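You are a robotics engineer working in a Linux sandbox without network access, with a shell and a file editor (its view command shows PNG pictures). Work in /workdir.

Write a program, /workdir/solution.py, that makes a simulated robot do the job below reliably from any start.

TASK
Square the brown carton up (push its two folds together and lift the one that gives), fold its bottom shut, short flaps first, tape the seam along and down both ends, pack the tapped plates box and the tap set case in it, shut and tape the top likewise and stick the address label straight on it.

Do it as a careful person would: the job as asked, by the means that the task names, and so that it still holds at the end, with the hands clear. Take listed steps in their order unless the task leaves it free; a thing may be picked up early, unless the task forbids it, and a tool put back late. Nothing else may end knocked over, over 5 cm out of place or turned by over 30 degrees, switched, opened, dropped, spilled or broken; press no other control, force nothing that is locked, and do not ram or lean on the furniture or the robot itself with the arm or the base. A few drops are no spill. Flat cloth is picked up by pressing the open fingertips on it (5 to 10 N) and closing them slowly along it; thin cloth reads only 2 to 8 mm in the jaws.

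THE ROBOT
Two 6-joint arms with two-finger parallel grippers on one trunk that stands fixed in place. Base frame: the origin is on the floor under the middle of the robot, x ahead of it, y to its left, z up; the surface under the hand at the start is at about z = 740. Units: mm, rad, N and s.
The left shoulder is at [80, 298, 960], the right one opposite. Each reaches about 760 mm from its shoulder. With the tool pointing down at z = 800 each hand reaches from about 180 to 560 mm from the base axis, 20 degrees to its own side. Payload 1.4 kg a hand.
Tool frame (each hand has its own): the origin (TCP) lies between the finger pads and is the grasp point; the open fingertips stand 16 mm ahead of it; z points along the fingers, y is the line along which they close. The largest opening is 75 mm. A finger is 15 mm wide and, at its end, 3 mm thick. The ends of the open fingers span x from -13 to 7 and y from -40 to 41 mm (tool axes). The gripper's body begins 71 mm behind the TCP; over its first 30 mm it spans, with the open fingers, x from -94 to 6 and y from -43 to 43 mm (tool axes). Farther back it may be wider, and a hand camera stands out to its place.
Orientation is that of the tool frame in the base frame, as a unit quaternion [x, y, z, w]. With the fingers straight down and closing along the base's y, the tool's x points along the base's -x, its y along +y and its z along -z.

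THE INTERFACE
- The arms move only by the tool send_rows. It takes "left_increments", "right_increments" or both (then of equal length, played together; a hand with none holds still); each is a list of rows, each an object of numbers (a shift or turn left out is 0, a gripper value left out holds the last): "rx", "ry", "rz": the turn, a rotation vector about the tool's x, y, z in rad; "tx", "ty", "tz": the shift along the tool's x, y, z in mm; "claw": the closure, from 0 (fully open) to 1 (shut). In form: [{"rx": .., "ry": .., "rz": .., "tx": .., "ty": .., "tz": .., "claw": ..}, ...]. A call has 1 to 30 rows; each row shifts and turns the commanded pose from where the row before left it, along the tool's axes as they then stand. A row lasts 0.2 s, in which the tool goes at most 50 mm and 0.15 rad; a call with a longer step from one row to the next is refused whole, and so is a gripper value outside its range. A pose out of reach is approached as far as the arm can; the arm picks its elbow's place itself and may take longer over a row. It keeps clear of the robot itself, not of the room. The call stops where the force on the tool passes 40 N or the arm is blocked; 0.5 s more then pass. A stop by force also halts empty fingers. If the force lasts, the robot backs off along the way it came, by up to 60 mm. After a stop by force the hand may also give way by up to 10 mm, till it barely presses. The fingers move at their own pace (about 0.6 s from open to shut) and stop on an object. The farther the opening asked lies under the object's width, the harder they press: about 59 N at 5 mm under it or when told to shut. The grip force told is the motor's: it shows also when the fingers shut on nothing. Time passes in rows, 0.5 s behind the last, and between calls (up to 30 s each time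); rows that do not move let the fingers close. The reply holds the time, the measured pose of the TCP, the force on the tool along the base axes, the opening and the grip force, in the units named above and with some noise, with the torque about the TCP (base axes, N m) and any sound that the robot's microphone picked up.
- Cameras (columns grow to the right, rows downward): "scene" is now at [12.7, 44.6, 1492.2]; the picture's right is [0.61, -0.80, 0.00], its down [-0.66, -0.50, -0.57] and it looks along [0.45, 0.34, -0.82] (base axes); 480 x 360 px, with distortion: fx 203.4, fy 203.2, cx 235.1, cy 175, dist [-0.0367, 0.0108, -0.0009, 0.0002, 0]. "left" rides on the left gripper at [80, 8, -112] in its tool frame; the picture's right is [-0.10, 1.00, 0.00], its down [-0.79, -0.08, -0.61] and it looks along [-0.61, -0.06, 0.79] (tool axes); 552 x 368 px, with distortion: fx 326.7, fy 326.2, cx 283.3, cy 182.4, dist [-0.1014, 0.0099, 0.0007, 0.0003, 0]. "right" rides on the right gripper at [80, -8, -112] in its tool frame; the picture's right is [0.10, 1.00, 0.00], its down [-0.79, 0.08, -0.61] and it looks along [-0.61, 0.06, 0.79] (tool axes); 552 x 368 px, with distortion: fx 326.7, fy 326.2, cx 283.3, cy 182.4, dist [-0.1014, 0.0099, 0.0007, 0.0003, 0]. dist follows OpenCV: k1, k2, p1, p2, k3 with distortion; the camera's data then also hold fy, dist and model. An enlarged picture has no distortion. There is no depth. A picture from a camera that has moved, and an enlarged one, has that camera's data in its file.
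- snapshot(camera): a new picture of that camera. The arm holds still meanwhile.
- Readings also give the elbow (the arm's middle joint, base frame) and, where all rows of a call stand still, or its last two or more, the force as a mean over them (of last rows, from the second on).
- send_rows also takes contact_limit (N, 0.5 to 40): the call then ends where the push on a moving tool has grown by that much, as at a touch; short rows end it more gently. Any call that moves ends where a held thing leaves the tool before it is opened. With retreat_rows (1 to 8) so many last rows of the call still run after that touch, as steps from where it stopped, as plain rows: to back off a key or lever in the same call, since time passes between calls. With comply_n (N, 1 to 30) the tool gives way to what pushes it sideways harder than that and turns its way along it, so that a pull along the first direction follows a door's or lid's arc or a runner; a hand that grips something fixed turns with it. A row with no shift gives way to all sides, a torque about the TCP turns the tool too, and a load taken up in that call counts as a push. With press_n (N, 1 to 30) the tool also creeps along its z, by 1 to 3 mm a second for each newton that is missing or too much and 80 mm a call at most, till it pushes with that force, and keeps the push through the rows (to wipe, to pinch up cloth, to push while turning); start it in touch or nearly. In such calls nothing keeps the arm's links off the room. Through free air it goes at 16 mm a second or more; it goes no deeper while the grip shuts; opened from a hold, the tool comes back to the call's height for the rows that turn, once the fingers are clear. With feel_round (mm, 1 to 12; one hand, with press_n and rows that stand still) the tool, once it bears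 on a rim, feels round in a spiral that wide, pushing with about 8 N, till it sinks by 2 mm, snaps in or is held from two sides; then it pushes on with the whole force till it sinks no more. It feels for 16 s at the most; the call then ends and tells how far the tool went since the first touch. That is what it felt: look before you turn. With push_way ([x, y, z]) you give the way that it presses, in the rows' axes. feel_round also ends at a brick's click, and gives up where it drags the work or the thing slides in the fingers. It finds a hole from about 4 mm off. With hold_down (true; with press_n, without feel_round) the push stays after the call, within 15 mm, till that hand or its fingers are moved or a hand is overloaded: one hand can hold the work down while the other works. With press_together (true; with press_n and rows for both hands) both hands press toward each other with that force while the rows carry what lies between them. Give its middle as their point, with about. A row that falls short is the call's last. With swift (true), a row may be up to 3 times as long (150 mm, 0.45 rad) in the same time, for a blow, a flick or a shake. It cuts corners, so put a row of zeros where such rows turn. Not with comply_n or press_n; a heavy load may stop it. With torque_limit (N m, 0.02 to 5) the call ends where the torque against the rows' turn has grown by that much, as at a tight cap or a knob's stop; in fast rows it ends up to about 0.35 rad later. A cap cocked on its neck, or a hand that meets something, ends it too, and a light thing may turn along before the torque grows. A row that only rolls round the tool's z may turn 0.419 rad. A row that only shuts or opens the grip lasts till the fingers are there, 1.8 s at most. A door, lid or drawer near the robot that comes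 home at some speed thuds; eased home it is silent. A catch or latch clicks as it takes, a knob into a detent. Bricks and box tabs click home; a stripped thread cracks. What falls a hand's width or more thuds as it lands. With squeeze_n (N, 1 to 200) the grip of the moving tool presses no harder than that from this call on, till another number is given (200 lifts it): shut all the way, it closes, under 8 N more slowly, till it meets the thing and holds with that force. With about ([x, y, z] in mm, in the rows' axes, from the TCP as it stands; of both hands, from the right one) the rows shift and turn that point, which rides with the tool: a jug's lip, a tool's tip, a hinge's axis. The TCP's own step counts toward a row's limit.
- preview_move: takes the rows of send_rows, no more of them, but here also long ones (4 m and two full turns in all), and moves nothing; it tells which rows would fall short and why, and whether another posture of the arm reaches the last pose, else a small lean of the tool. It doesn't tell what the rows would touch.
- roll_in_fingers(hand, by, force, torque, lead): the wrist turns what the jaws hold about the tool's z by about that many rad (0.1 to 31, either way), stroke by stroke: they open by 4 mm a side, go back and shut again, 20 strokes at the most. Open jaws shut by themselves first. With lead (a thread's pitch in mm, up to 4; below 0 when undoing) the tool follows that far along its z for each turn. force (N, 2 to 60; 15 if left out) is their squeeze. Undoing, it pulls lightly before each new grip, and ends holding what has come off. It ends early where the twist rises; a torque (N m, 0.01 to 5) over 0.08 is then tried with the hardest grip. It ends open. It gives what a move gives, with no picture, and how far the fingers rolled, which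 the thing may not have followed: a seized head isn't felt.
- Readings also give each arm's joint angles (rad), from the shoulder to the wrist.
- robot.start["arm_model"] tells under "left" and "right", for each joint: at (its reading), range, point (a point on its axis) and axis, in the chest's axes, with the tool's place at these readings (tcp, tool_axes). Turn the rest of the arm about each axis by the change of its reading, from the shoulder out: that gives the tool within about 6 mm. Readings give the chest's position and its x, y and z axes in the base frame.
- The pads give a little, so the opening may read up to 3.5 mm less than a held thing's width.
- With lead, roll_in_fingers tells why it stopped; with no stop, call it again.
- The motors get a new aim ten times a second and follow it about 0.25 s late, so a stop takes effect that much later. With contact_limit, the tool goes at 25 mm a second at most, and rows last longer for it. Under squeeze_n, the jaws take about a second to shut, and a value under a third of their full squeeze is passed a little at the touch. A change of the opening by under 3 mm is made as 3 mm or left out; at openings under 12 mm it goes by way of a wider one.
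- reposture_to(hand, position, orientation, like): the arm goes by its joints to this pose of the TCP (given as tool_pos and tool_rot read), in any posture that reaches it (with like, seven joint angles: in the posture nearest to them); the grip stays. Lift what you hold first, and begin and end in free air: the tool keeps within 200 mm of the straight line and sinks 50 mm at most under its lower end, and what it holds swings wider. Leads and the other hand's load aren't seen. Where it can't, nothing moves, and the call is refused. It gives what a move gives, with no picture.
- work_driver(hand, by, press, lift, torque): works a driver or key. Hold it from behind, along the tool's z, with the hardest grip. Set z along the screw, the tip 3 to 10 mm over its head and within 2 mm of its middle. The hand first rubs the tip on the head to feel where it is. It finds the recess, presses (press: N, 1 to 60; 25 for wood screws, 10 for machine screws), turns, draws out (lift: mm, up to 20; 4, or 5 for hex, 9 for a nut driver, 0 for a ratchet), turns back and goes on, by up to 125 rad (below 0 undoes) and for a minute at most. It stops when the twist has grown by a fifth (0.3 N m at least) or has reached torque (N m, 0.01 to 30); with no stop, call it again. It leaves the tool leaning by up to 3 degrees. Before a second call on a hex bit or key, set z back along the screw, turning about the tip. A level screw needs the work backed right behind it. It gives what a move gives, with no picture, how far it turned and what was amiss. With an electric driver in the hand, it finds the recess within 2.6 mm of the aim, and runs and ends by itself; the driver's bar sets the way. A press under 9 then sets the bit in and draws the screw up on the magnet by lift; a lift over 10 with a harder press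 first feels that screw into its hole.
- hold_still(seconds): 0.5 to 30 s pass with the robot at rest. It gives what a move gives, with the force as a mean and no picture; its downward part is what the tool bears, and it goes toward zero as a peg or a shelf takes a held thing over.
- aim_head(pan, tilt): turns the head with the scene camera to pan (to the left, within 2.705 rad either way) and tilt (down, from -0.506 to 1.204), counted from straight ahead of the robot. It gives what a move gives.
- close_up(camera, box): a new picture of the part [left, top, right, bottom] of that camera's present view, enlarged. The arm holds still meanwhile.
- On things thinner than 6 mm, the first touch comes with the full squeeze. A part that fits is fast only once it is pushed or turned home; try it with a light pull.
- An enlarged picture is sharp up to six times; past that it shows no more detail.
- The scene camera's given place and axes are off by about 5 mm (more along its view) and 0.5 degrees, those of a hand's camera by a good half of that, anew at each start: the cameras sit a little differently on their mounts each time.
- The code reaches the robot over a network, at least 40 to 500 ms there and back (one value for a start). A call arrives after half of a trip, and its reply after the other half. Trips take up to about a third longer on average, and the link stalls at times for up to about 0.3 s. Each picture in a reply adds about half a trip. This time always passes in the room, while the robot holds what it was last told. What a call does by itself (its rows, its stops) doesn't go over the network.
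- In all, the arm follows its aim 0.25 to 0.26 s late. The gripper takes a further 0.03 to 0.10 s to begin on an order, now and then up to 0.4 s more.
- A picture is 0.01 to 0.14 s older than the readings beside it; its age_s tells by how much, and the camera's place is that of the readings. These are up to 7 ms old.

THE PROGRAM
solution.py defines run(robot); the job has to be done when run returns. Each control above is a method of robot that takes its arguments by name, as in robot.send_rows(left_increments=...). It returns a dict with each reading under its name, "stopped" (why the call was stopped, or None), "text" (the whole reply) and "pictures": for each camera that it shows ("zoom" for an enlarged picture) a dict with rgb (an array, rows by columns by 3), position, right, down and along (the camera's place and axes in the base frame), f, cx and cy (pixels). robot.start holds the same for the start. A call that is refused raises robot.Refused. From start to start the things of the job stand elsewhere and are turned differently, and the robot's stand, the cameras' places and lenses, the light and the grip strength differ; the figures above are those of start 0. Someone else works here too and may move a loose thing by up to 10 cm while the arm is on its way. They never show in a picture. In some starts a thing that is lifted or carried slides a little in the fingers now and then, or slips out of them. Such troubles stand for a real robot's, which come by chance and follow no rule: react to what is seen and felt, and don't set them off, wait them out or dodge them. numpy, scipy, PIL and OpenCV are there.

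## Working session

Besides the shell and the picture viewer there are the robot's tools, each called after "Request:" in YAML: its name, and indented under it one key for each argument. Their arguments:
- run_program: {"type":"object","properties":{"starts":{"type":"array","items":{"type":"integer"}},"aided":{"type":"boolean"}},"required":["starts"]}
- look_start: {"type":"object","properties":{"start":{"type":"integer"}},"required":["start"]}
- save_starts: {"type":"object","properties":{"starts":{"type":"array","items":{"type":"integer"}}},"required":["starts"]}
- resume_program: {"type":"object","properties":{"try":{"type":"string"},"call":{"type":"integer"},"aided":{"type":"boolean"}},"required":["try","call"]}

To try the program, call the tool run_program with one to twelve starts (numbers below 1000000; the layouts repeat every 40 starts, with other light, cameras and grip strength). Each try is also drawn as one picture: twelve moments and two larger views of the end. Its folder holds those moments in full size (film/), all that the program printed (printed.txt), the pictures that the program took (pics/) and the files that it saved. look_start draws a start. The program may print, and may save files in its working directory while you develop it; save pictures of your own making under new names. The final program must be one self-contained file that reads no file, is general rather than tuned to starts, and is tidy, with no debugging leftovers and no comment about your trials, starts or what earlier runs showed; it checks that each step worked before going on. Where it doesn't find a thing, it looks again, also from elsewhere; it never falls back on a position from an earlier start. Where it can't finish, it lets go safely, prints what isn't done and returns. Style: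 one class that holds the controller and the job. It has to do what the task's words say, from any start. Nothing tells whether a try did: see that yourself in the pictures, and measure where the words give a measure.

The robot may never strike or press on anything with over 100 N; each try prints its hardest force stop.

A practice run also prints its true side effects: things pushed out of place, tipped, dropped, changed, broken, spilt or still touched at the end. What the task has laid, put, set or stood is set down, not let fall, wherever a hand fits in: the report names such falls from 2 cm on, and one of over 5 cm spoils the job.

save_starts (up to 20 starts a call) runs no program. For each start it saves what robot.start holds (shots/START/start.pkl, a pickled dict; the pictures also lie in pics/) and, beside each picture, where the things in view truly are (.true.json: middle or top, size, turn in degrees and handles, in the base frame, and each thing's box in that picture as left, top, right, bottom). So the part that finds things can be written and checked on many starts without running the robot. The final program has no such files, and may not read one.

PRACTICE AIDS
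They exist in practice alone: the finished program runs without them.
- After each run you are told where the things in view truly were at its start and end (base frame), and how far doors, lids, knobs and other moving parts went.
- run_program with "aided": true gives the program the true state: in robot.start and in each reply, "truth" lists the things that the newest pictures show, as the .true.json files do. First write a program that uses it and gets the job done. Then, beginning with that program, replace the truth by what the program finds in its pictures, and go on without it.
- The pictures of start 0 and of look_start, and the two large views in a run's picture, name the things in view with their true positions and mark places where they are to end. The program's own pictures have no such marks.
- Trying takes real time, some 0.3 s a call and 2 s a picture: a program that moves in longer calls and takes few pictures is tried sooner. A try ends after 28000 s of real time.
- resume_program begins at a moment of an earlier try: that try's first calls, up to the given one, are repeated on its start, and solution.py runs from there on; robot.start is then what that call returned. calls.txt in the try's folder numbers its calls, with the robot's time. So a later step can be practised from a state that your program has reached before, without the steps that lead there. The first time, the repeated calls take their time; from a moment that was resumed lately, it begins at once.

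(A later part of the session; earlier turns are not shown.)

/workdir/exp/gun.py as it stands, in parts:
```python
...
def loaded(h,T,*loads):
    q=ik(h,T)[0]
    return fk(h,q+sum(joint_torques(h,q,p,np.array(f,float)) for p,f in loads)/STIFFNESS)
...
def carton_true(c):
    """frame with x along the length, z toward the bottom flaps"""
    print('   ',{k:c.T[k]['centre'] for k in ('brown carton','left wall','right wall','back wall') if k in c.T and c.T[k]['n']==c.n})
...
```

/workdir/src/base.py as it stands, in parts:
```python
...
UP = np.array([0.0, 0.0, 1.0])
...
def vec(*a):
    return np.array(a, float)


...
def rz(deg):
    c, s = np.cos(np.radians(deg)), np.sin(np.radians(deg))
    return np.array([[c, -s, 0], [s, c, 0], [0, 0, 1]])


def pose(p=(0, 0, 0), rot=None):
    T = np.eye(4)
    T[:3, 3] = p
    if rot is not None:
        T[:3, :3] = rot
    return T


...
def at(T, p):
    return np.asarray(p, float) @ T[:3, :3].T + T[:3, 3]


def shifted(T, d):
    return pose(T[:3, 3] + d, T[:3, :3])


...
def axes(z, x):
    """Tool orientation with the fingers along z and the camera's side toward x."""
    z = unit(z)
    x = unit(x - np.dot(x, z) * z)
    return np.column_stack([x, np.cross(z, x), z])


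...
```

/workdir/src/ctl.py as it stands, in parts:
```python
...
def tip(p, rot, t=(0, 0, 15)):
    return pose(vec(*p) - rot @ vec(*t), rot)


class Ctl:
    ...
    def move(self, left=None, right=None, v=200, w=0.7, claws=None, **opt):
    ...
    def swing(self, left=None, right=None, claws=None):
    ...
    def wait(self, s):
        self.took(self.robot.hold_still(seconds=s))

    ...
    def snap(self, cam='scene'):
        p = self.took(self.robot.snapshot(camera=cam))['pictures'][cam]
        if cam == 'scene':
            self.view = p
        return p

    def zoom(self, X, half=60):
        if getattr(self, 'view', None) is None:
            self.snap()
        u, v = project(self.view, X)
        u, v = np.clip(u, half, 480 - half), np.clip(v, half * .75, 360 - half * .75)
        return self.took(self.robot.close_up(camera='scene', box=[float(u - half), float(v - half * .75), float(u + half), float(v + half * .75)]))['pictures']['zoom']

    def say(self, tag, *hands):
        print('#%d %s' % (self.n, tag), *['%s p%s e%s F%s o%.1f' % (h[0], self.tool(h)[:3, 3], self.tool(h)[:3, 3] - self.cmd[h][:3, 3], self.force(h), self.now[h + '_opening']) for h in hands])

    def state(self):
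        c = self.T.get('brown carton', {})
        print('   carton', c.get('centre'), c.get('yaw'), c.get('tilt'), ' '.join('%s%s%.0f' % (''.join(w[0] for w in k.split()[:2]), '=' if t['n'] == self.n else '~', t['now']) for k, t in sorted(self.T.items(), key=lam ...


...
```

```bash
cd /workdir && cat exp/gun.py exp/e4.py exp/e6.py exp/e5.py && cat tools/u.py tools/col.py
```

```text
def gun_grip(beta,u=35,flip=1):
    b=np.radians(beta)
    return pose((u-235,33,-3),axes((np.sin(b),0,-np.cos(b)),vec(-np.cos(b),0,-np.sin(b)))@rz(180*flip))
def gun_pose(p,a,d=vec(-1,0,0)):
    a=np.radians(a);u=-(d*np.cos(a)+UP*np.sin(a));v=-d*np.sin(a)+UP*np.cos(a)
    return pose(p,np.column_stack([u,v,np.cross(u,v)]))
def loaded(h,T,*loads):
    q=ik(h,T)[0]
    return fk(h,q+sum(joint_torques(h,q,p,np.array(f,float)) for p,f in loads)/STIFFNESS)
def gun_cmd(G,grip,F=(0,0,0)):
    return loaded(R,G@grip,(at(G,(-120,48,0)),(0,0,4)),(G[:3,3],F))
def gun_true(c):
    g=c.T['red tape gun'];return pose(g['handles'][0],rz(g['yaw']))@pose((235,-33,0))
GRIP=gun_grip(15,42)
def take_gun(c):
    c.move(right=pose((300,-350,950),DOWN),claws={R:75})
    G=gun_true(c);g0=gun_grip(0,35,0)
    c.swing(right=shifted(G@g0,UP*70));c.move(right=G@g0,v=100);c.grip(R,0);c.say('grip',R)
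    roll=at(G,(-104,57,0));G2=pose(roll,rz(-80))@pose((104,-57,0))
    c.move(right=[shifted(pose(roll,rz(a))@pose((104,-57,0)),UP*10)@g0 for a in np.linspace(c.T['red tape gun']['yaw'],-80,10)]+[G2@g0],v=100)
    c.grip(R,60);c.move(right=shifted(G2@g0,UP*70));G=gun_true(c);print(G[:3,3],G2[:3,3],np.degrees(ik(R,G@GRIP)[0]))
    c.swing(right=shifted(G@GRIP,UP*70));c.move(right=G@GRIP,v=100);c.grip(R,0);c.say('grip',R)
    c.move(right=gun_cmd(shifted(G,UP*150),GRIP));gun_say(c,GRIP,'lifted')
def gun_say(c,grip,tag):
    G=c.tool(R)@inv(grip);g=c.T.get('red tape gun',{'n':-1})
    print('#%d %s roller'%(c.n,tag),G[:3,3],'F',c.force(R),'M',c.now['right_ft_torque'],'o',c.now['right_opening'],*(('dC',g['centre']-at(G,(93.4-235,50,0)),'dH',g['handles'][0]-at(G,(-235,33,0))) if g['n']==c.n else ()))
    return G
def wall_pose(p,n,e,g,cam):
    g=np.radians(g)
    return tip(p,axes(n*np.sin(g)+e*np.cos(g),cam*(n*np.cos(g)-e*np.sin(g))))
def carton_true(c):
    """frame with x along the length, z toward the bottom flaps"""
    print('   ',{k:c.T[k]['centre'] for k in ('brown carton','left wall','right wall','back wall') if k in c.T and c.T[k]['n']==c.n})
def flip(c,P0,P1,half,yaw=0,squeeze=5,s0=40,g=60):
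    M=rz(yaw)
    def hands(P,s,gap,F=0):
        out={}
        for h in (L,R):
            n=M@vec(0,1 if h==R else -1,0);p=P-n*(half+gap)
            out[h]=loaded(h,wall_pose(p,n,M@ry(s if h==R else 70)@vec(1,0,0),g,-1),(p,n*F))
        return out
    c.swing(**hands(P0+UP*60,s0+20,40),claws={L:0,R:70});c.move(**hands(P0,s0,30));c.move(**hands(P0,s0,2),v=60);c.say('at',L,R);c.move(**hands(P0,s0,2,squeeze),v=30);c.say('squeezed',L,R);c.state()
    top=max(P0[2],P1[2])+28
    W=[hands(P0+UP*15,s0,2,squeeze)]+[hands(vec(*(P0+(P1-P0)*k)[:2],min(top,P0[2]+15+k*150)),s0+90*k,2,squeeze) for k in np.linspace(0.1,1,10)]
    c.move(**{h:[w[h] for w in W] for h in (L,R)},v=100);c.say('turned',L,R);c.state();c.zoom(P1,90)
    c.move(**hands(P1,s0+90,2,squeeze),v=50);c.state();c.move(**hands(P1,s0+90,30),v=50);c.state();carton_true(c)
    c.move(**hands(P1+UP*40,s0+50,60))
def experiment(c):
    C=pose((412,-10,740))
    RR=axes((0,0.15,-1),vec(-1,0,0))
    def arc(th,r): return C@tip((-15,-100-r*np.cos(np.radians(th)),r*np.sin(np.radians(th))),RR)
    th=78
    for goal in (0,125,135):
        if goal:
            c.move(right=[arc(t,125) for t in np.arange(th,goal+1,5)],v=100);c.say(str(goal),R,L);c.zoom(C[:3,3]+vec(0,-70,50),90);c.state()
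            c.wait(5)
            th=goal
        for t2 in (85,65,45):
            if t2<th:
                c.move(right=[arc(t,125) for t in np.arange(th,t2-1,-5)],v=100);c.say('back %d'%t2,R);c.state();th=t2
    c.wait(10);c.state()
def experiment(c):
    c.move(left=shifted(c.cmd[L],vec(0,20,100)),right=shifted(c.cmd[R],UP*50))
    flip(c,vec(404,-12,814),vec(385,-12,856),102)
    if c.T['brown carton']['centre'][2]<800: return
    P=vec(385,-12,898)
    def hands(a,r):
        out={}
        for h,s in ((L,1),(R,-1)):
            A=np.radians(a);p=P+vec(0,s*(102-r*np.sin(A)+3*np.cos(A)),r*np.cos(A)+3*np.sin(A))+vec(-30,0,0)
            out[h]=tip(p,axes((0.1,-s*0.35,-1),vec(-1,0,0)))
        return out
    c.swing(**hands(-25,60),claws={L:0,R:0})
    a0=-25
    for a in (30,60,90,120,140):
        W=[hands(b,55) for b in np.arange(a0+5,a+1,5)];a0=a
        c.move(**{h:[w[h] for w in W] for h in (L,R)},v=100);c.say(str(a),L,R);c.state()
        if a in(60,140):c.zoom(P,80)
    c.wait(10);c.state()
    c.move(left=shifted(c.cmd[L],vec(0,20,100)),right=shifted(c.cmd[R],vec(0,-20,100)),v=80);c.state();c.wait(10);c.state();carton_true(c);c.zoom(P,80)
def experiment(c):
    c.head(0,0.95);c.snap()
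    grip=GRIP
    RL=axes((0,-1,-1.2),UP)
    c.swing(left=tip((450,60,830),RL));c.move(left=loaded(L,tip((450,60,752),RL),(vec(450,60,750),(0,0,-10))),v=80)
    take_gun(c)
    d=rz(-35)@vec(-1,0,0)
    g=lambda s,z,a,F=(0,0,0):gun_cmd(gun_pose(vec(500,-190,z)+d*s,a,d),grip,F)
    def look(tag):
        G=gun_say(c,grip,tag);c.zoom(G[:3,3],40)
    c.swing(right=g(30,880,90));c.move(right=g(0,790,90));look('above')
    c.move(right=[g(0,766,90),g(0,765,90,(0,0,-6))],v=30);look('press')
    c.move(right=g(60,765,90,(0,0,-6)),v=40);look('roll')
    c.move(right=g(120,765,90,(0,0,-6)),v=40);look('roll')
    c.move(right=g(130,765,120,(0,0,-3)),v=40);look('tilt')
    for k in range(1,5):
        c.move(right=g(130+8*k,765+8*k,120),v=40);look('pull')
    c.move(right=g(170,900,120),v=40);look('away');c.zoom(vec(420,-130,750),60);c.snap(L)
    print([(k,v) for k,v in c.T.items() if 'tape' in k and 'gun' not in k])
import sys,json,pickle,glob,os
exec(open('/workdir/src/base.py').read())
np.set_printoptions(precision=1,suppress=True,linewidth=200)
def rundir(n): return glob.glob('/workdir/runs/%03d_*'%n)[0]
def pic(f):
    p=json.load(open(f[:-4]+'.json'))
    for k in ('position','right','down','along','dist'):
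        if k in p: p[k]=np.array(p[k],float)
    p['rgb']=cv2.imread(f)[:,:,::-1].copy(); return p
def rp(n,k): return pic(glob.glob(rundir(n)+'/pics/%03d_*.png'%k)[0])
def log(n): return pickle.load(open(glob.glob(rundir(n)+'/**/log.pkl',recursive=True)[0],'rb'))
def rect(p,o,a,b,ra,rb,s=4,grid=10):
    """rectify on plane o+u*a+v*b ; u to the right, v up"""
    U,V=np.meshgrid(np.arange(ra[0],ra[1],1/s),np.arange(rb[1],rb[0],-1/s))
    uv=project(p,np.array(o)+U[...,None]*np.array(a)+V[...,None]*np.array(b)).astype(np.float32)
    im=cv2.remap(p['rgb'][:,:,::-1],uv[...,0],uv[...,1],cv2.INTER_CUBIC)
    if grid:
        g=im.copy()
        for u in range(int(np.ceil(ra[0]/grid))*grid,int(ra[1]),grid): cv2.line(g,(int((u-ra[0])*s),0),(int((u-ra[0])*s),9999),(255,255,0),1)
        for v in range(int(np.ceil(rb[0]/grid))*grid,int(rb[1]),grid): cv2.line(g,(0,int((rb[1]-v)*s)),(9999,int((rb[1]-v)*s)),(255,255,0),1)
        im=cv2.addWeighted(im,.75,g,.25,0)
        for u in range(int(np.ceil(ra[0]/grid/2))*grid*2,int(ra[1]),grid*2): cv2.putText(im,str(u),(int((u-ra[0])*s)+1,12),0,.4,(0,0,255),1)
        for v in range(int(np.ceil(rb[0]/grid/2))*grid*2,int(rb[1]),grid*2): cv2.putText(im,str(v),(0,int((rb[1]-v)*s)-1),0,.4,(0,0,255),1)
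    return im
def tile(ims,cols,out='/workdir/view/a.png'):
    H=max(i.shape[0] for i in ims);W=max(i.shape[1] for i in ims)
    M=np.zeros((((len(ims)+cols-1)//cols)*H,cols*W,3),np.uint8)
    for k,i in enumerate(ims): M[k//cols*H:k//cols*H+i.shape[0],k%cols*W:k%cols*W+i.shape[1]]=i if i.ndim==3 else i[...,None]
    cv2.imwrite(out,M)
def tool(e,h): return pose(e[h+'_tool_pos'],Rotation.from_quat(e[h+'_tool_rot']).as_matrix())
import itertools
from scipy.spatial import cKDTree
def gripper_pts(o,h):
    P=[]
    for z in (15,8,0,-13,-28,-42,-55,-70):
        x0=np.interp(z,[-70,-55,-42,12,15],[-97,-97,-55,-6,-5]);t=np.interp(z,[-70,-57,-13,15],[30,30,7,1.5])
        for x in np.linspace(x0,7,2+int((7-x0)/18)):
            for s in (1,-1):
                P+= [(x,s*o/2,z,0),(x,s*(o/2+t),z,0)]
    P+=[(x,y,z,0) for x in np.linspace(-97,7,6) for y in np.linspace(-48,48,5) for z in (-72,-98)]
    P+=[(-44,0,z,30) for z in (-115,-135,-155)]+[(-85,0,-108,14)]
    P+=[(x,0,-125,5) for x in range(-10,75,10)]+[(85,8 if h==L else -8,-124,18)]
    return np.array(P,float)
def hand_points(h,T,o):
    q,m=ik(h,T);sh,el,pi,ya,_=arm_points(h,q)
    G=gripper_pts(o,h);G[:,:3]=at(T,G[:,:3])
    side=vec(-np.sin(q[0]),np.cos(q[0]),0);n=np.cross(unit(ya-pi),side)
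    A=[np.r_[ya+n*k,32] for k in (0,30,55)]+[np.r_[pi+side*k,33] for k in (-15,15)]+[np.r_[(pi+ya)/2+n*30,30]]
    A+=[np.r_[el+(pi-el)*k,36] for k in np.linspace(0,1,9)]+[np.r_[sh+(el-sh)*k,42] for k in np.linspace(0,1,8)]
    return np.vstack([G,A])
def carton_plates(C,up=(0,0,0,0),dn=(0,0,0,0)):
    """C: centre of walls, x along the length, z toward the 'up' flaps. angles: short+x, short-x, long+y, long-y"""
    B=[]
    for k,(a,d,w,hh) in enumerate(((0,100,140,42),(180,100,140,42),(90,70,200,46),(270,70,200,46))):
        W=C@pose(rot=rz(a))@pose((d,0,0));B.append((W,vec(2,w/2,hh)))
        B.append((W@pose((0,0,hh),ry(-up[k]))@pose((0,0,35)),vec(2,w/2-3,35)))
        B.append((W@pose((0,0,-hh),ry(dn[k]))@pose((0,0,-35)),vec(2,w/2-3,35)))
    return B
def gun_boxes(G):
    return [(G@pose((-235,33,0)),vec(60,12,16)),(G@pose((-104,57,0)),vec(50,50,27)),(G,vec(12,12,27)),(G@pose((-40,30,0)),vec(25,25,27))]
def dbox(P,B):
    out=1e9
    for T,hs in B:
        d=abs(at(inv(T),P[:,:3]))-hs
        out=min(out,(np.linalg.norm(np.maximum(d,0),axis=1)+np.minimum(d.max(1),0)-P[:,3]).min())
    return out
def dpts(A,B): return (np.linalg.norm(A[:,None,:3]-B[None,:,:3],axis=2)-A[:,3:]-B[None,:,3]).min()
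def dtable(P): return (P[:,2]-P[:,3]).min()-740
LEAFLET=[(pose((560,-70,740),ry(36))@pose((20,0,165)),vec(20,270,165))]
SLAB=[(pose((0,0,870)),vec(148,400,23))]
def draw(pts,boxes,sc=0.7):
    ims=[]
    for a,b,o in ((vec(0,-1,0),vec(1,0,0),(400,700)),(vec(0,-1,0),UP,(400,1300)),(vec(1,0,0),UP,(0,1300))):
        im=np.full((int(620*sc),int(800*sc),3),255,np.uint8)
        px=lambda p:(int((p@a+o[0])*sc),int((o[1]-p@b)*sc))
        for T,hs in boxes:
            Cn=list(itertools.product((-1,1),repeat=3))
            for i,j in itertools.combinations(Cn,2):
                if sum(x!=y for x,y in zip(i,j))==1: cv2.line(im,px(at(T,hs*i)),px(at(T,hs*j)),(40,110,170),1)
        for P,col in zip(pts,((200,0,0),(0,0,200))):
            for p in P: cv2.circle(im,px(p[:3]),max(1,int(p[3]*sc)),col,1)
        ims.append(im)
    return np.hstack(ims)
```

```bash
cd /workdir && ls runs runs/013* runs/013*/pics runs/013*/film && cat runs/013*/printed.txt | tail -40 && cat exp/e3.py && ls start0 start0/pics
```

```text
runs:
002_start0
003_start19
004_start19
005_start19
006_start19
007_start19
008_start19
009_start19
010_start19
011_start19
012_start19
013_start19

runs/013_start19:
calls.txt
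film
film.png
log.pkl
pics
printed.txt
solution.py

runs/013_start19/film:
00_89s.png
01_89s.png
02_100s.png
03_100s.png
04_106s.png
05_106s.png
06_114s.png
07_114s.png
08_115s.png
09_115s.png
10_120s.png
11_120s.png

runs/013_start19/pics:
066_scene.json
066_scene.png
067_zoom.json
067_zoom.png
#4 at l p[402.2 106.4 820. ] e[ 0.8  1.4 -1. ] F[-0.2  3.   0.3] o0.0 r p[ 399.  -131.8  818.4] e[ 0.7 -2.8 -0.4] F[-0.1 -1.7  0.3] o70.0
#5 squeezed l p[401.5 105.5 819.8] e[ 2.7  8.7 -7.7] F[ 1.5  6.7 -1.1] o0.0 r p[ 399.9 -130.3  818.1] e[ 6.9 -9.5 -5.3] F[-0.1 -5.7  1.2] o70.0
   carton [405.0, -14.0, 742.0] -91.0 0 bb=0 fb=0 lb=0 rb=-0 bt=-0 lt=1 rt=-0 bw=88 lw=92 rw=92
#6 turned l p[379.6 101.3 891. ] e[-0.1  4.2 -6.5] F[ 0.2  2.4 -0.4] o0.0 r p[ 392.2 -122.6  892.5] e[-0.2 -1.5 -2.3] F[-0.8 -0.8  0.3] o70.0
   carton [380.0, -31.0, 767.0] -79.0 15 bb=0 fb=0 lb=0 rb=-0 bt=-0 lt=1 rt=-0 bw=66 lw=114 rw=114
   carton [380.0, -31.0, 765.0] -79.0 13 bb=0 fb=0 lb=0 rb=-0 bt=-0 lt=1 rt=-0 bw=66 lw=114 rw=114
   carton [385.0, -30.0, 742.0] -82.0 0 bb=0 fb=0 lb=-0 rb=-0 bt=-0 lt=1 rt=-0 bw=88 lw=92 rw=92
    {'brown carton': [385.0, -30.0, 742.0], 'left wall': [370.0, 73.0, 814.0], 'right wall': [399.0, -128.0, 814.0], 'back wall': [384.0, -25.0, 885.0]}
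def experiment(c):
    c.head(0,0.95);c.snap()
    k=c.T['brown carton']; C=pose(k['centre'][:2]+[740],rz(k['yaw']+90))
    RL=axes((0,-np.sin(0.9),-np.cos(0.9)),vec(-1,0,0))
    RR=axes((0,0.15,-1),vec(-1,0,0))
    def arc(th,r): return C@tip((-15,-100-r*np.cos(np.radians(th)),r*np.sin(np.radians(th))),RR)
    Lp=C@tip((-15,102,1),RL,(0,0,15))
    c.swing(left=shifted(Lp,vec(0,15,100)),right=shifted(arc(1,155),UP*100),claws={L:0,R:0})
    c.move(left=shifted(Lp,vec(0,15,0)),right=arc(1,155),v=100);c.say('down',L,R)
    c.move(left=Lp,right=arc(1,142),v=30);c.say('in',L,R);c.state()
    c.move(right=arc(1,135),v=30);c.say('in',L,R);c.zoom(C[:3,3]+vec(0,-70,50),90);c.state()
    c.move(right=[arc(5,130),arc(10,127),arc(20,125)],v=50);c.say('20',L,R);c.state()
    th=20
    for goal in (45,70,90,105,115):
        c.move(right=[arc(t,125) for t in np.arange(th,goal+1,5)],v=100);c.say(str(goal),R);c.zoom(C[:3,3]+vec(0,-70,50),90);c.state()
        th=goal-40
        c.move(right=[arc(t,125) for t in np.arange(goal,th-1,-5)],v=100);c.state()
    c.wait(10);c.state()
start0:
pics

start0/pics:
000_left.json
000_left.png
000_right.json
000_right.png
000_scene.json
000_scene.png
```

View /workdir/start0/pics/000_scene.png

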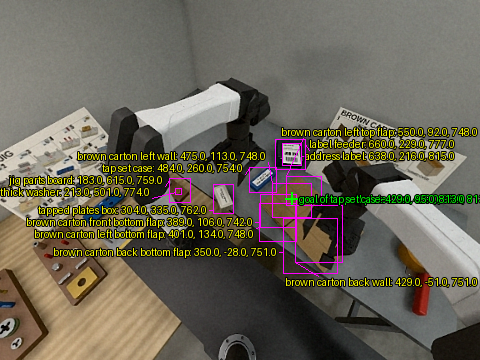

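View /workdir/runs/013_start19/film.png

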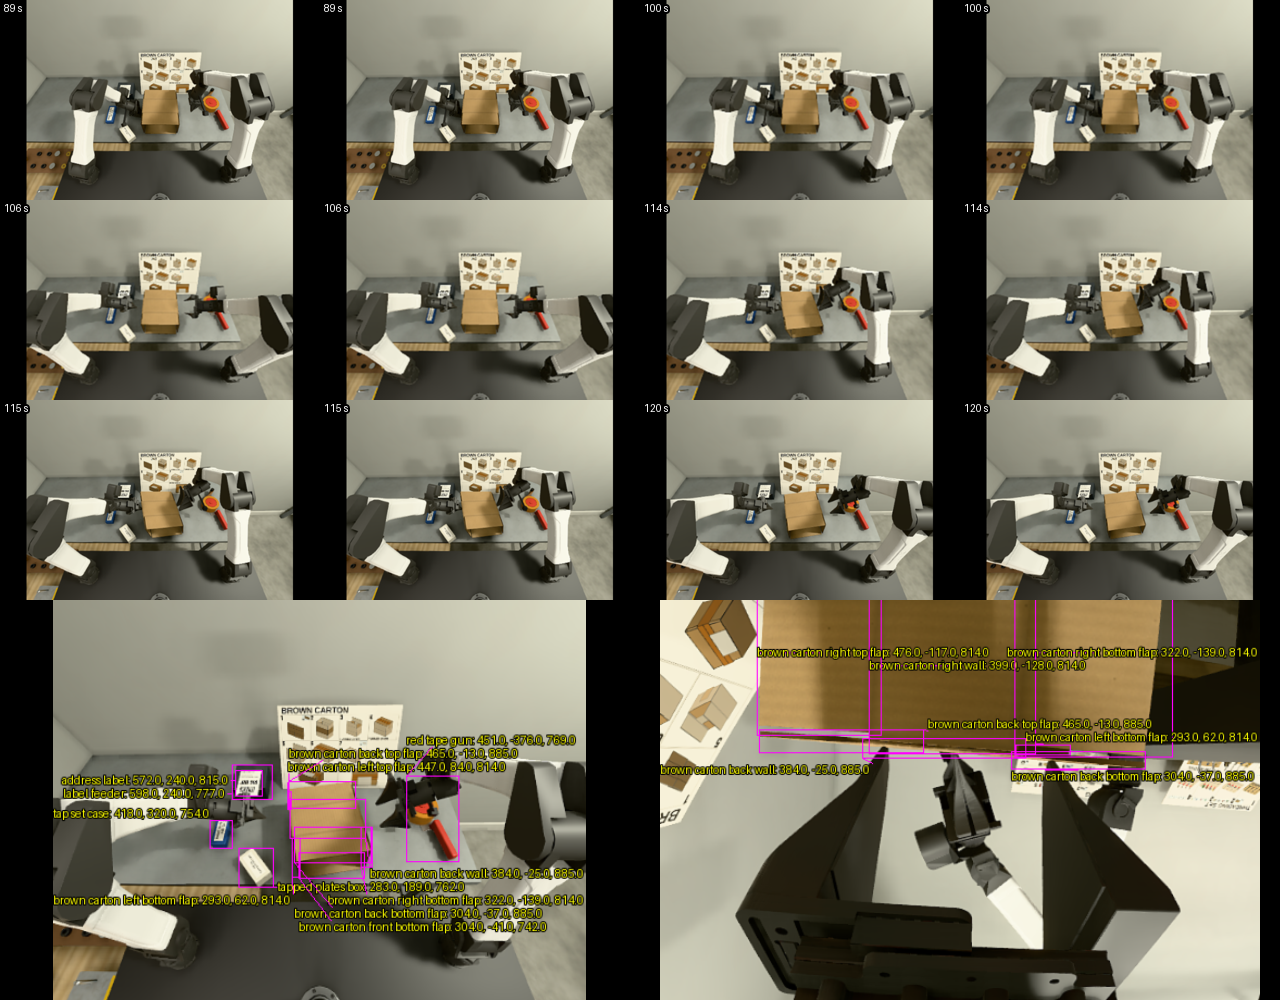

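```bash
cd /workdir && ls view | head -80; python3 -c "
import json
for t in json.load(open('shots/19/'+[f for f in __import__('os').listdir('shots/19') if 'true' in f][0])) if 0 else []: print(t)
"; ls shots/19 shots/19/*; cat shots/19/pics/*scene*.true.json 2>/dev/null | head -c 5000
```

```text
a.png
b.png
m.png
shots/19/start.pkl

shots/19:
pics
start.pkl

shots/19/pics:
000_left.json
000_left.png
000_left.true.json
000_right.json
000_right.png
000_right.true.json
000_scene.json
000_scene.png
000_scene.true.json
{"time_s": 0.0, "things": [{"name": "brown carton", "centre": [412.0, -10.0, 742.0], "size": [200.0, 91.0, 4.0], "yaw": -90.0, "tilt": 0, "foot_top_z": [740.0, 743.0]}, {"name": "tapped plates box", "centre": [283.0, 189.0, 762.0], "size": [100.0, 52.0, 45.0], "yaw": 40.0, "tilt": 0, "foot_top_z": [740.0, 785.0], "box": [188, 189, 215, 223]}, {"name": "brown carton inside", "top": [372.0, -10.0, 813.0], "size": [188.0, 128.0], "yaw": -90.0}, {"name": "tap set case", "centre": [418.0, 320.0, 754.0], "size": [125.0, 50.0, 28.0], "yaw": 0.0, "tilt": 0, "foot_top_z": [740.0, 768.0], "box": [166, 154, 188, 185]}, {"name": "address label", "centre": [572.0, 240.0, 815.0], "size": [76.0, 114.0, 0.0], "yaw": -90.0, "tilt": 0, "foot_top_z": [814.0, 816.0], "box": [192, 120, 217, 143]}, {"name": "brown carton front bottom flap", "centre": [331.0, -10.0, 742.0], "handles": [[303.0, 22.0, 742.0]], "moves": "turns", "axis": [0.0, 1.0, 0.0], "pivot": [366.0, -10.0, 742.0], "now": 0.0, "shut_open": [90.0, 0.0], "box": [231, 196, 286, 218]}, {"name": "brown carton back bottom flap", "centre": [331.0, -150.0, 751.0], "handles": [[303.0, -182.0, 751.0]], "moves": "turns", "axis": [0.0, -1.0, 0.0], "pivot": [366.0, -150.0, 751.0], "now": 0.0, "shut_open": [90.0, 0.0], "box": [270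, 195, 327, 224]}, {"name": "brown carton left bottom flap", "centre": [335.0, 20.0, 748.0], "handles": [[307.0, -2.0, 749.0]], "moves": "turns", "axis": [0.0, -1.0, 0.03], "pivot": [370.0, 20.0, 748.0], "now": 0.0, "shut_open": [90.0, 0.0], "box": [231, 190, 270, 213]}, {"name": "brown carton left wall", "centre": [412.0, 20.0, 748.0], "moves": "turns", "axis": [-1.0, 0.0, 0.0], "pivot": [412.0, -50.0, 749.0], "now": 2.0, "shut_open": [90.0, 0.0], "box": [233, 171, 273, 195]}, {"name": "brown carton back wall", "centre": [412.0, -150.0, 751.0], "moves": "turns", "axis": [-1.0, 0.0, 0.0], "pivot": [412.0, -250.0, 749.0], "now": 178.0, "shut_open": [90.0, 0.0], "box": [271, 180, 327, 205]}, {"name": "brown carton left top flap", "centre": [489.0, 20.0, 748.0], "handles": [[517.0, 20.0, 748.0]], "moves": "turns", "axis": [0.0, 1.0, -0.03], "pivot": [454.0, 20.0, 748.0], "now": 0.0, "shut_open": [90.0, 0.0], "box": [239, 155, 273, 175]}, {"name": "brown carton front top flap", "centre": [493.0, -10.0, 742.0], "handles": [[521.0, -10.0, 742.0]], "moves": "turns", "axis": [0.0, -1.0, 0.0], "pivot": [458.0, -10.0, 742.0], "now": 0.0, "shut_open": [90.0, 0.0]}, {"name": "brown carton back top flap", "centre": [493.0, -150.0, 751.0], "handles": [[521.0, -150.0, 751.0]], "moves": "turns", "axis": [0.0, 1.0, 0.0], "pivot": [458.0, -150.0, 751.0], "now": 0.0, "shut_open": [90.0, 0.0], "box": [314, 165, 326, 182]}, {"name": "label feeder", "centre": [598.0, 240.0, 777.0], "size": [120.0, 118.0, 75.0], "yaw": -90.0, "tilt": 0, "foot_top_z": [740.0, 815.0], "box": [191, 116, 225, 148]}, {"name": "red tape gun", "centre": [451.0, -376.0, 769.0], "size": [307.0, 125.0, 58.0], "yaw": 10.0, "tilt": 0, "foot_top_z": [740.0, 798.0], "handles": [[362.0, -409.0, 769.0]], "box": [341, 166, 387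, 229]}, {"name": "thick washer", "centre": [103.0, 501.0, 774.0], "size": [24.0, 24.0, 4.0], "yaw": 0.0, "tilt": 0, "foot_top_z": [772.0, 776.0], "box": [90, 236, 97, 243]}]}
```

```bash
cd /workdir && cat > exp/e7.py <<'EOF'
def pinch(P,gap,F=0,g=50,yaw=0,half=102):
    out={}
    for h in (L,R):
        n=rz(yaw)@vec(0,1 if h==R else -1,0);p=P-n*(half+gap)
        T=tip(p,axes(n*np.sin(np.radians(g))-UP*np.cos(np.radians(g)),rz(yaw)@vec(-1,0,0)))
        out[h]=loaded(h,T,(p,n*F))
    return out
def experiment(c):
    c.move(left=shifted(c.cmd[L],vec(0,20,100)),right=shifted(c.cmd[R],UP*50))
    P=vec(404-30,-14,812)
    c.swing(**pinch(P+UP*20,30),claws={L:0,R:0});c.move(**pinch(P,2),v=50);c.say('at',L,R)
    c.move(**pinch(P,2,4),v=50);c.say('sq',L,R);c.state()
    for k in range(1,8):
        c.move(**pinch(P+UP*16*k,2,4),v=50);c.say('up',L,R);c.state()
    c.zoom(P+UP*50,90)
    c.move(**pinch(P+UP*74,2,4),v=30);c.say('down',L,R);c.state()
    c.move(**pinch(P+UP*74,30),v=30);c.state();carton_true(c);c.zoom(P+UP*50,90)
EOF
./mk -r 10 -1 exp/gun.py exp/e7.py
```

```text
resume 010_start19 40
```

Request:
resume_program:
  try: "010_start19"
  call: 40
  aided: true

```text
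start 19: the program ran to its end; ended at 120 s after 16 calls; force stops 0; side effects: none; picture: runs/014_start19/film.png
truly, at the start (base frame, mm): brown carton middle [412.0, -10.0, 742.0], turned -90.0 degrees; tapped plates box middle [283.0, 189.0, 762.0], turned 40.0 degrees; brown carton inside top [372.0, -10.0, 813.0], turned -90.0 degrees; tap set case middle [418.0, 320.0, 754.0], turned 0.0 degrees; address label middle [572.0, 240.0, 815.0], turned -90.0 degrees; brown carton front bottom flap middle [331.0, -10.0, 742.0], turned to 0.0 degrees (shut 90.0, open 0.0); brown carton back bottom flap middle [331.0, -150.0, 751.0], turned to 0.0 degrees (shut 90.0, open 0.0); brown carton left bottom flap middle [335.0, 20.0, 748.0], turned to 0.0 degrees (shut 90.0, open 0.0); brown carton left wall middle [412.0, 20.0, 748.0], turned to 2.0 degrees (shut 90.0, open 0.0); brown carton back wall middle [412.0, -150.0, 751.0], turned to 178.0 degrees (shut 90.0, open 0.0); brown carton left top flap middle [489.0, 20.0, 748.0], turned to 0.0 degrees (shut 90.0, open 0.0); brown carton front top flap middle [493.0, -10.0, 742.0], turned to 0.0 degrees (shut 90.0, open 0.0); brown carton back top flap middle [493.0, -150.0, 751.0], turned to 0.0 degrees (shut 90.0, open 0.0); label feeder middle [598.0, 240.0, 777.0], turned -90.0 degrees; red tape gun middle [451.0, -376.0, 769.0], turned 10.0 degrees; thick washer middle [103.0, 501.0, 774.0], turned 0.0 degrees
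truly, at the end (base frame, mm): brown carton middle [308.0, -10.0, 856.0], turned -87.0 degrees; tapped plates box middle [283.0, 189.0, 762.0], turned 40.0 degrees; brown carton inside top [380.0, -6.0, 896.0], turned -87.0 degrees; tap set case middle [418.0, 320.0, 754.0], turned 0.0 degrees; address label middle [572.0, 240.0, 815.0], turned -90.0 degrees; brown carton left wall middle [374.0, 91.0, 856.0], turned to 85.8 degrees (shut 90.0, open 0.0); brown carton right wall middle [386.0, -113.0, 856.0], turned to 85.9 degrees (shut 90.0, open 0.0); brown carton left bottom flap middle [374.0, 91.0, 934.0], turned to 0.0 degrees (shut 90.0, open 0.0); brown carton right bottom flap middle [385.0, -113.0, 934.0], turned to 0.0 degrees (shut 90.0, open 0.0); brown carton left top flap middle [374.0, 90.0, 779.0], turned to 1.3 degrees (shut 90.0, open 0.0); brown carton right top flap middle [385.0, -113.0, 779.0], turned to -0.0 degrees (shut 90.0, open 0.0); brown carton front bottom flap middle [308.0, -10.0, 938.0], turned to 0.2 degrees (shut 90.0, open 0.0); brown carton back wall middle [452.0, -12.0, 856.0], turned to 94.1 degrees (shut 90.0, open 0.0); brown carton back bottom flap middle [452.0, -12.0, 938.0], turned to 0.0 degrees (shut 90.0, open 0.0); brown carton front top flap middle [308.0, -10.0, 775.0], turned to 0.6 degrees (shut 90.0, open 0.0); brown carton back top flap middle [452.0, -12.0, 775.0], turned to -0.0 degrees (shut 90.0, open 0.0)
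truly, parts that move: brown carton front bottom flap turns from 90 (shut) to 0 (open) degrees: 0 at the start, 0 to 0.2 on the way, 0.2 at the end; brown carton back bottom flap turns from 90 (shut) to 0 (open) degrees: 0 at the start, 0 to 0 on the way, 0 at the end; brown carton left bottom flap turns from 90 (shut) to 0 (open) degrees: 0 at the start, 0 to 0 on the way, 0 at the end; brown carton left wall turns from 90 (shut) to 0 (open) degrees: 2 at the start, 2 to 91.9 on the way, 85.8 at the end; brown carton back wall turns from 90 (shut) to 0 (open) degrees: 178 at the start, 88.1 to 178 on the way, 94.1 at the end; brown carton left top flap turns from 90 (shut) to 0 (open) degrees: 0 at the start, 0 to 1.4 on the way, 1.3 at the end; brown carton front top flap turns from 90 (shut) to 0 (open) degrees: 0 at the start, 0 to 0.6 on the way, 0.6 at the end; brown carton back top flap turns from 90 (shut) to 0 (open) degrees: 0 at the start, -0.1 to 0 on the way, -0 at the end
 p[373.9 102.1 821.1] e[-0.1  0.6 -0.5] F[-0.3  0.2  0. ] o0.0 r p[ 373.5 -129.9  821.5] e[-0.5 -0.4 -0.1] F[ 0.9 -0.8 -0.4] o0.0
#4 sq l p[373.8 101.1 821.5] e[ 0.1  4.8 -5. ] F[-0.2  5.3 -0.4] o0.0 r p[ 374.  -129.   821.3] e[ 0.5 -4.8 -5.3] F[-0.1 -3.6  0.1] o0.0
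   carton [405.0, -14.0, 742.0] -91.0 0 bb=0 fb=0 lb=0 rb=-0 bt=-0 lt=1 rt=-0 bw=91 lw=89 rw=89
#5 up l p[373.4 101.2 836.5] e[-0.3  4.9 -6. ] F[-1.1  5.  -0.5] o0.0 r p[ 374.6 -128.9  835.3] e[ 1.1 -4.7 -7.3] F[-0.3 -4.8 -1.5] o0.0
   carton [398.0, -14.0, 753.0] -91.0 6 bb=0 fb=0 lb=0 rb=-0 bt=-0 lt=1 rt=-0 bw=91 lw=89 rw=89
#6 up l p[373.3 100.9 852. ] e[-0.3  4.6 -6.5] F[-0.3  4.4 -1. ] o0.0 r p[ 374.5 -129.   852.3] e[ 1.  -4.8 -6.3] F[ 0.3 -3.6 -0.7] o0.0
   carton [390.0, -15.0, 767.0] -91.0 12 bb=0 fb=0 lb=0 rb=-0 bt=-0 lt=1 rt=-0 bw=91 lw=89 rw=89
#7 up l p[373.4 101.3 867.4] e[-0.2  5.  -7.1] F[-0.2  3.6 -0.6] o0.0 r p[ 374.3 -129.4  868. ] e[ 0.8 -5.2 -6.5] F[-0.1 -3.4 -0.7] o0.0
   carton [382.0, -15.0, 782.0] -91.0 19 bb=0 fb=0 lb=0 rb=-0 bt=-0 lt=1 rt=-0 bw=91 lw=89 rw=89
#8 up l p[372.6 101.1 883.2] e[-1.   4.8 -7.3] F[ 0.2  3.  -1.1] o0.0 r p[ 374.4 -129.   883.7] e[ 1.  -4.8 -6.8] F[ 1.  -3.5 -1.3] o0.0
   carton [372.0, -16.0, 797.0] -90.0 27 bb=0 fb=0 lb=0 rb=-0 bt=-0 lt=1 rt=-0 bw=91 lw=89 rw=89
#9 up l p[372.3 101.1 900.1] e[-1.2  4.8 -6.3] F[ 0.   3.8 -0.7] o0.0 r p[ 374.2 -129.   899.4] e[ 0.8 -4.8 -7.1] F[ 1.  -3.9 -1.1] o0.0
   carton [359.0, -16.0, 815.0] -90.0 37 bb=0 fb=0 lb=0 rb=-0 bt=-0 lt=1 rt=-0 bw=91 lw=89 rw=89
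#10 up l p[373.  101.1 915.4] e[-0.5  4.7 -7. ] F[-0.1  4.2 -0.5] o0.0 r p[ 373.4 -129.6  916. ] e[ 0.  -5.4 -6.5] F[ 1.3 -2.9  0. ] o0.0
   carton [343.0, -17.0, 836.0] -90.0 50 bb=0 fb=0 lb=0 rb=-0 bt=-0 lt=1 rt=-0 bw=91 lw=89 rw=89
#11 up l p[373.6 100.7 932.4] e[ 0.1  4.3 -6. ] F[-0.1  2.6 -1.2] o0.0 r p[ 374.4 -129.6  931.4] e[ 1.  -5.4 -7.1] F[-0.5 -3.2 -0.9] o0.0
   carton [300.0, -13.0, 899.0] -89.0 109 bb=0 fb=0 lb=0 rb=0 bt=-0 lt=1 rt=-0 bw=92 lw=88 rw=88
#14 down l p[372.7 103.2 894.8] e[-0.9  6.9 -5.7] F[-0.6  7.5  2.1] o0.0 r p[ 373.2 -125.6  908.2] e[-0.2 -1.4  7.7] F[  0.2 -12.4  12.3] o0.0
   carton [308.0, -10.0, 856.0] -87.0 90 bb=0 fb=0 lb=0 rb=0 bt=-0 ft=0 lt=1 rt=-0 bw=94 lw=86 rw=86
   carton [308.0, -10.0, 856.0] -87.0 90 bb=0 fb=0 lb=0 rb=0 bt=-0 ft=1 lt=1 rt=-0 bw=94 lw=86 rw=86
    {'brown carton': [308.0, -10.0, 856.0], 'left wall': [374.0, 91.0, 856.0], 'right wall': [386.0, -113.0, 856.0], 'back wall': [452.0, -12.0, 856.0]}
```

```bash
cd /workdir
cat > exp/e8.py <<'EOF'
def experiment(c):
    P=vec(380,-11,898)
    def hands(a,r):
        out={}
        for h,s in ((L,1),(R,-1)):
            A=np.radians(a);p=P+vec(0,s*(102-r*np.sin(A)+3*np.cos(A)),r*np.cos(A)+3*np.sin(A))+vec(-20,0,0)
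            out[h]=tip(p,axes((0.1,-s*0.45,-1),vec(-1,0,0)))
        return out
    c.move(**hands(-25,60),claws={L:0,R:0})
    a0=-25
    for a in (10,-10,30,-10,60,0,90,0,120,140):
        W=[hands(b,50) for b in np.linspace(a0,a,1+abs(a-a0)//10)[1:]];a0=a
        c.move(**{h:[w[h] for w in W] for h in (L,R)},v=100);c.say(str(a),L,R);c.state()
        if a in(60,140):c.zoom(P,80)
    c.wait(10);c.state()
    c.move(left=shifted(c.cmd[L],vec(0,20,100)),right=shifted(c.cmd[R],vec(0,-20,100)),v=80);c.state();c.wait(10);c.state();carton_true(c);c.zoom(P,80)
EOF
./mk -r 14 -1 exp/gun.py exp/e8.py
```

```text
resume 014_start19 56
```

Request:
resume_program:
  try: "014_start19"
  call: 56
  aided: true

```text
start 19: the program ran to its end; ended at 166 s after 18 calls; force stops 0; side effects: none; picture: runs/015_start19/film.png
truly, at the start (base frame, mm): brown carton middle [412.0, -10.0, 742.0], turned -90.0 degrees; tapped plates box middle [283.0, 189.0, 762.0], turned 40.0 degrees; brown carton inside top [372.0, -10.0, 813.0], turned -90.0 degrees; tap set case middle [418.0, 320.0, 754.0], turned 0.0 degrees; address label middle [572.0, 240.0, 815.0], turned -90.0 degrees; brown carton front bottom flap middle [331.0, -10.0, 742.0], turned to 0.0 degrees (shut 90.0, open 0.0); brown carton back bottom flap middle [331.0, -150.0, 751.0], turned to 0.0 degrees (shut 90.0, open 0.0); brown carton left bottom flap middle [335.0, 20.0, 748.0], turned to 0.0 degrees (shut 90.0, open 0.0); brown carton left wall middle [412.0, 20.0, 748.0], turned to 2.0 degrees (shut 90.0, open 0.0); brown carton back wall middle [412.0, -150.0, 751.0], turned to 178.0 degrees (shut 90.0, open 0.0); brown carton left top flap middle [489.0, 20.0, 748.0], turned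 to 0.0 degrees (shut 90.0, open 0.0); brown carton front top flap middle [493.0, -10.0, 742.0], turned to 0.0 degrees (shut 90.0, open 0.0); brown carton back top flap middle [493.0, -150.0, 751.0], turned to 0.0 degrees (shut 90.0, open 0.0); label feeder middle [598.0, 240.0, 777.0], turned -90.0 degrees; red tape gun middle [451.0, -376.0, 769.0], turned 10.0 degrees; thick washer middle [103.0, 501.0, 774.0], turned 0.0 degrees
truly, at the end (base frame, mm): brown carton middle [320.0, -20.0, 856.0], turned -82.0 degrees; tapped plates box middle [283.0, 189.0, 762.0], turned 40.0 degrees; brown carton inside top [391.0, -9.0, 896.0], turned -82.0 degrees; tap set case middle [418.0, 320.0, 754.0], turned 0.0 degrees; address label middle [572.0, 240.0, 815.0], turned -90.0 degrees; brown carton left bottom flap middle [380.0, 53.0, 902.0], turned to 84.0 degrees (shut 90.0, open 0.0); brown carton right bottom flap middle [403.0, -79.0, 907.0], turned to 75.3 degrees (shut 90.0, open 0.0); brown carton front bottom flap middle [319.0, -20.0, 938.0], turned to -1.4 degrees (shut 90.0, open 0.0); brown carton left wall middle [377.0, 88.0, 856.0], turned to 87.2 degrees (shut 90.0, open 0.0); brown carton right wall middle [407.0, -113.0, 856.0], turned to 87.2 degrees (shut 90.0, open 0.0); brown carton back bottom flap middle [464.0, -5.0, 938.0], turned to -1.4 degrees (shut 90.0, open 0.0); brown carton back wall middle [463.0, -5.0, 856.0], turned to 92.8 degrees (shut 90.0, open 0.0); brown carton left top flap middle [377.0, 89.0, 779.0], turned to -1.3 degrees (shut 90.0, open 0.0); brown carton right top flap middle [406.0, -113.0, 779.0], turned to 1.1 degrees (shut 90.0, open 0.0); brown carton front top flap middle [321.0, -20.0, 775.0], turned to 1.3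 degrees (shut 90.0, open 0.0); brown carton back top flap middle [459.0, -6.0, 775.0], turned to 5.8 degrees (shut 90.0, open 0.0)
truly, parts that move: brown carton front bottom flap turns from 90 (shut) to 0 (open) degrees: 0 at the start, -3.4 to 0.2 on the way, -1.4 at the end; brown carton back bottom flap turns from 90 (shut) to 0 (open) degrees: 0 at the start, -3.9 to 3.2 on the way, -1.4 at the end; brown carton left bottom flap turns from 90 (shut) to 0 (open) degrees: 0 at the start, 0 to 139.5 on the way, 84 at the end; brown carton left wall turns from 90 (shut) to 0 (open) degrees: 2 at the start, 2 to 91.9 on the way, 87.2 at the end; brown carton back wall turns from 90 (shut) to 0 (open) degrees: 178 at the start, 88.1 to 178 on the way, 92.8 at the end; brown carton left top flap turns from 90 (shut) to 0 (open) degrees: 0 at the start, -1.3 to 1.4 on the way, -1.3 at the end; brown carton front top flap turns from 90 (shut) to 0 (open) degrees: 0 at the start, -2.8 to 1.3 on the way, 1.3 at the end; brown carton back top flap turns from 90 (shut) to 0 (open) degrees: 0 at the start, -0.1 to 19.3 on the way, 5.8 at the end
] F[0.7 0.3 0. ] o0.0
   carton [308.0, -10.0, 856.0] -87.0 90 bb=0 fb=0 lb=1 rb=1 bt=-0 ft=1 lt=1 rt=-0 bw=94 lw=86 rw=86
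#4 30 l p[357.6  84.3 954.5] e[-1.   9.6 -1.9] F[-0.6  5.3  2.6] o0.0 r p[ 355.8 -105.5  954.8] e[-2.8 -8.8 -1.6] F[-0.6 -3.8  3.1] o0.0
   carton [308.0, -10.0, 856.0] -87.0 90 bb=0 fb=0 lb=14 rb=17 bt=-0 ft=1 lt=1 rt=-0 bw=95 lw=85 rw=85
#5 -10 l p[358.6 107.9 958.7] e[-0.  -0.9 -1.6] F[-0.4  0.2  0.4] o0.0 r p[ 358.  -131.4  959.7] e[-0.6 -0.6 -0.6] F[-0.3  0.1 -0.5] o0.0
   carton [307.0, -10.0, 856.0] -86.0 90 bb=0 fb=0 lb=1 rb=4 bt=-0 ft=1 lt=1 rt=-0 bw=95 lw=85 rw=85
#6 60 l p[356.4  65.6 939.2] e[-2.2 10.3 -0. ] F[-0.4  5.8  8.8] o0.0 r p[356.  -86.2 939.2] e[-2.6 -8.9 -0. ] F[-0.1 -5.7  6. ] o0.0
   carton [307.0, -11.0, 856.0] -86.0 90 bb=-4 fb=-3 lb=52 rb=54 bt=0 ft=1 lt=1 rt=-0 bw=96 lw=84 rw=84
#9 0 l p[359.1  99.3 960.1] e[ 0.5 -0.8 -1.5] F[ 1.8  0.  -0.5] o0.0 r p[ 358.1 -122.2  960.1] e[-0.5 -0.1 -1.5] F[ 1.9  0.4 -0.5] o0.0
   carton [308.0, -10.0, 856.0] -86.0 90 bb=-2 fb=-2 lb=25 rb=26 bt=0 ft=1 lt=1 rt=-0 bw=96 lw=84 rw=84
#10 90 l p[364.   49.6 920.6] e[5.4 2.5 6. ] F[-3.   6.4 15.7] o0.0 r p[360.2 -71.6 917. ] e[ 1.6 -2.5  2.4] F[ 0.4 -2.3  4.2] o0.0
   carton [313.0, -12.0, 856.0] -87.0 90 bb=-1 fb=-2 lb=89 rb=91 bt=5 ft=-3 lt=1 rt=-0 bw=93 lw=87 rw=87
#11 0 l p[358.9  99.2 960.1] e[ 0.3 -0.9 -1.5] F[ 1.2  0.3 -0.1] o0.0 r p[ 359.8 -122.6  961.4] e[ 1.2 -0.5 -0.2] F[0.9 0.2 0.2] o0.0
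   carton [308.0, -12.0, 856.0] -87.0 90 bb=-2 fb=-2 lb=44 rb=46 bt=1 ft=1 lt=1 rt=-0 bw=93 lw=87 rw=87
#12 120 l p[388.8  41.  905.8] e[ 30.2 -11.3  16.6] F[-1.2  5.  20.6] o0.0 r p[363.  -70.4 891.7] e[4.4 3.9 2.5] F[0.  0.2 2.1] o0.0
   carton [335.0, -26.0, 856.0] -88.0 92 bb=3 fb=-2 lb=103 rb=114 bt=19 ft=-2 lt=-1 rt=2 bw=88 lw=92 rw=92
#13 140 l p[374.7  48.4 886.4] e[ 16.1 -14.3  11.2] F[-0.1 -1.7  2.5] o0.0 r p[359.6 -78.7 878.6] e[1.  6.  3.4] F[0.1 2.  2.2] o0.0
   carton [328.0, -30.0, 856.0] -84.0 90 bb=-2 fb=-1 lb=139 rb=125 bt=7 ft=0 lt=-1 rt=1 bw=91 lw=89 rw=89
   carton [326.0, -30.0, 856.0] -83.0 90 bb=-2 fb=-1 lb=140 rb=126 bt=6 ft=1 lt=-1 rt=1 bw=91 lw=89 rw=89
   carton [320.0, -20.0, 856.0] -82.0 90 bb=-1 fb=-1 lb=84 rb=75 bt=6 ft=1 lt=-1 rt=1 bw=93 lw=87 rw=87
   carton [320.0, -20.0, 856.0] -82.0 90 bb=-1 fb=-1 lb=84 rb=75 bt=6 ft=1 lt=-1 rt=1 bw=93 lw=87 rw=87
    {'brown carton': [320.0, -20.0, 856.0], 'left wall': [377.0, 88.0, 856.0], 'right wall': [407.0, -113.0, 856.0], 'back wall': [463.0, -5.0, 856.0]}
```

```bash
cd /workdir
cat >> exp/gun.py <<'EOF'
def pinch(P,gap,F=0,g=50,yaw=0,half=102,lift=0):
    out={}
    for h in (L,R):
        n=rz(yaw)@vec(0,1 if h==R else -1,0);p=P-n*(half+gap)
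        T=tip(p,axes(n*np.sin(np.radians(g))-UP*np.cos(np.radians(g)),rz(yaw)@vec(-1,0,0)))
        out[h]=loaded(h,T,(p,n*F+UP*lift))
    return out
def both(W): return {h:[w[h] for w in W] for h in (L,R)}
def cframe(c):
    """centre and yaw (0: length along y)"""
    W={k:np.array(c.T[k]['centre']) for k in ('brown carton','left wall','right wall','back wall')}
    stale=[k for k in W if c.T[k]['n']!=c.n]
    if stale: print('stale',stale)
    d=W['left wall']-W['right wall'];e=W['back wall']-W['brown carton']
    a=np.degrees(np.arctan2(-d[0],d[1]));a=(a+70)%180-70
    return (W['left wall']+W['right wall'])/2,a
EOF
cat > exp/e9.py <<'EOF'
def experiment(c):
    c.snap();P,y=cframe(c);print(P,y);P=P+UP*28
    c.move(**pinch(P+UP*50,30,yaw=y));c.move(**pinch(P,20,yaw=y));c.move(**pinch(P,2,4,yaw=y),v=50)
    Q=vec(410,-20,P[2]);Y=52
    c.move(**both([pinch(P+(Q-P)*k+UP*10,2,4,yaw=y+(Y-y)*k) for k in np.linspace(0,1,10)]+[pinch(Q,2,4,yaw=Y)]),v=80);c.state()
    c.move(**pinch(Q,25,yaw=Y),v=60);c.move(**pinch(Q+UP*60,25,yaw=Y,g=30))
    c.snap();P,y=cframe(c);print(P,y)
    C=pose(P+UP*46,rz(y))
    def hands(a,r):
        out={}
        for h,s in ((L,1),(R,-1)):
            A=np.radians(a);p=vec(s*(72-r*np.sin(A)+3*np.cos(A)),s*40,r*np.cos(A)+3*np.sin(A))
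            out[h]=tip(at(C,p),axes((0.25,-s*0.7,-1),vec(-1,0,0)))
        return out
    H=hands(-30,60)
    c.move(**{h:[shifted(c.cmd[h],UP*50),shifted(H[h],UP*40),H[h]] for h in H})
    a0=-30
    for a in (15,30,45,60,75,90,100,110):
        c.move(**both([hands(b,50) for b in np.linspace(a0,a,1+abs(a-a0)//5)[1:]]),v=100);c.say(str(a),L,R);c.state();a0=a
        if a in(45,90):c.zoom(P,80)
    c.wait(30);c.state()
    c.move(left=shifted(c.cmd[L],vec(0,30,70)),right=shifted(c.cmd[R],vec(0,-30,70)),v=80);c.state();c.wait(10);c.state();c.zoom(P,80)
EOF
./mk -r 15 -1 exp/gun.py exp/e9.py
```

```text
resume 015_start19 74
```

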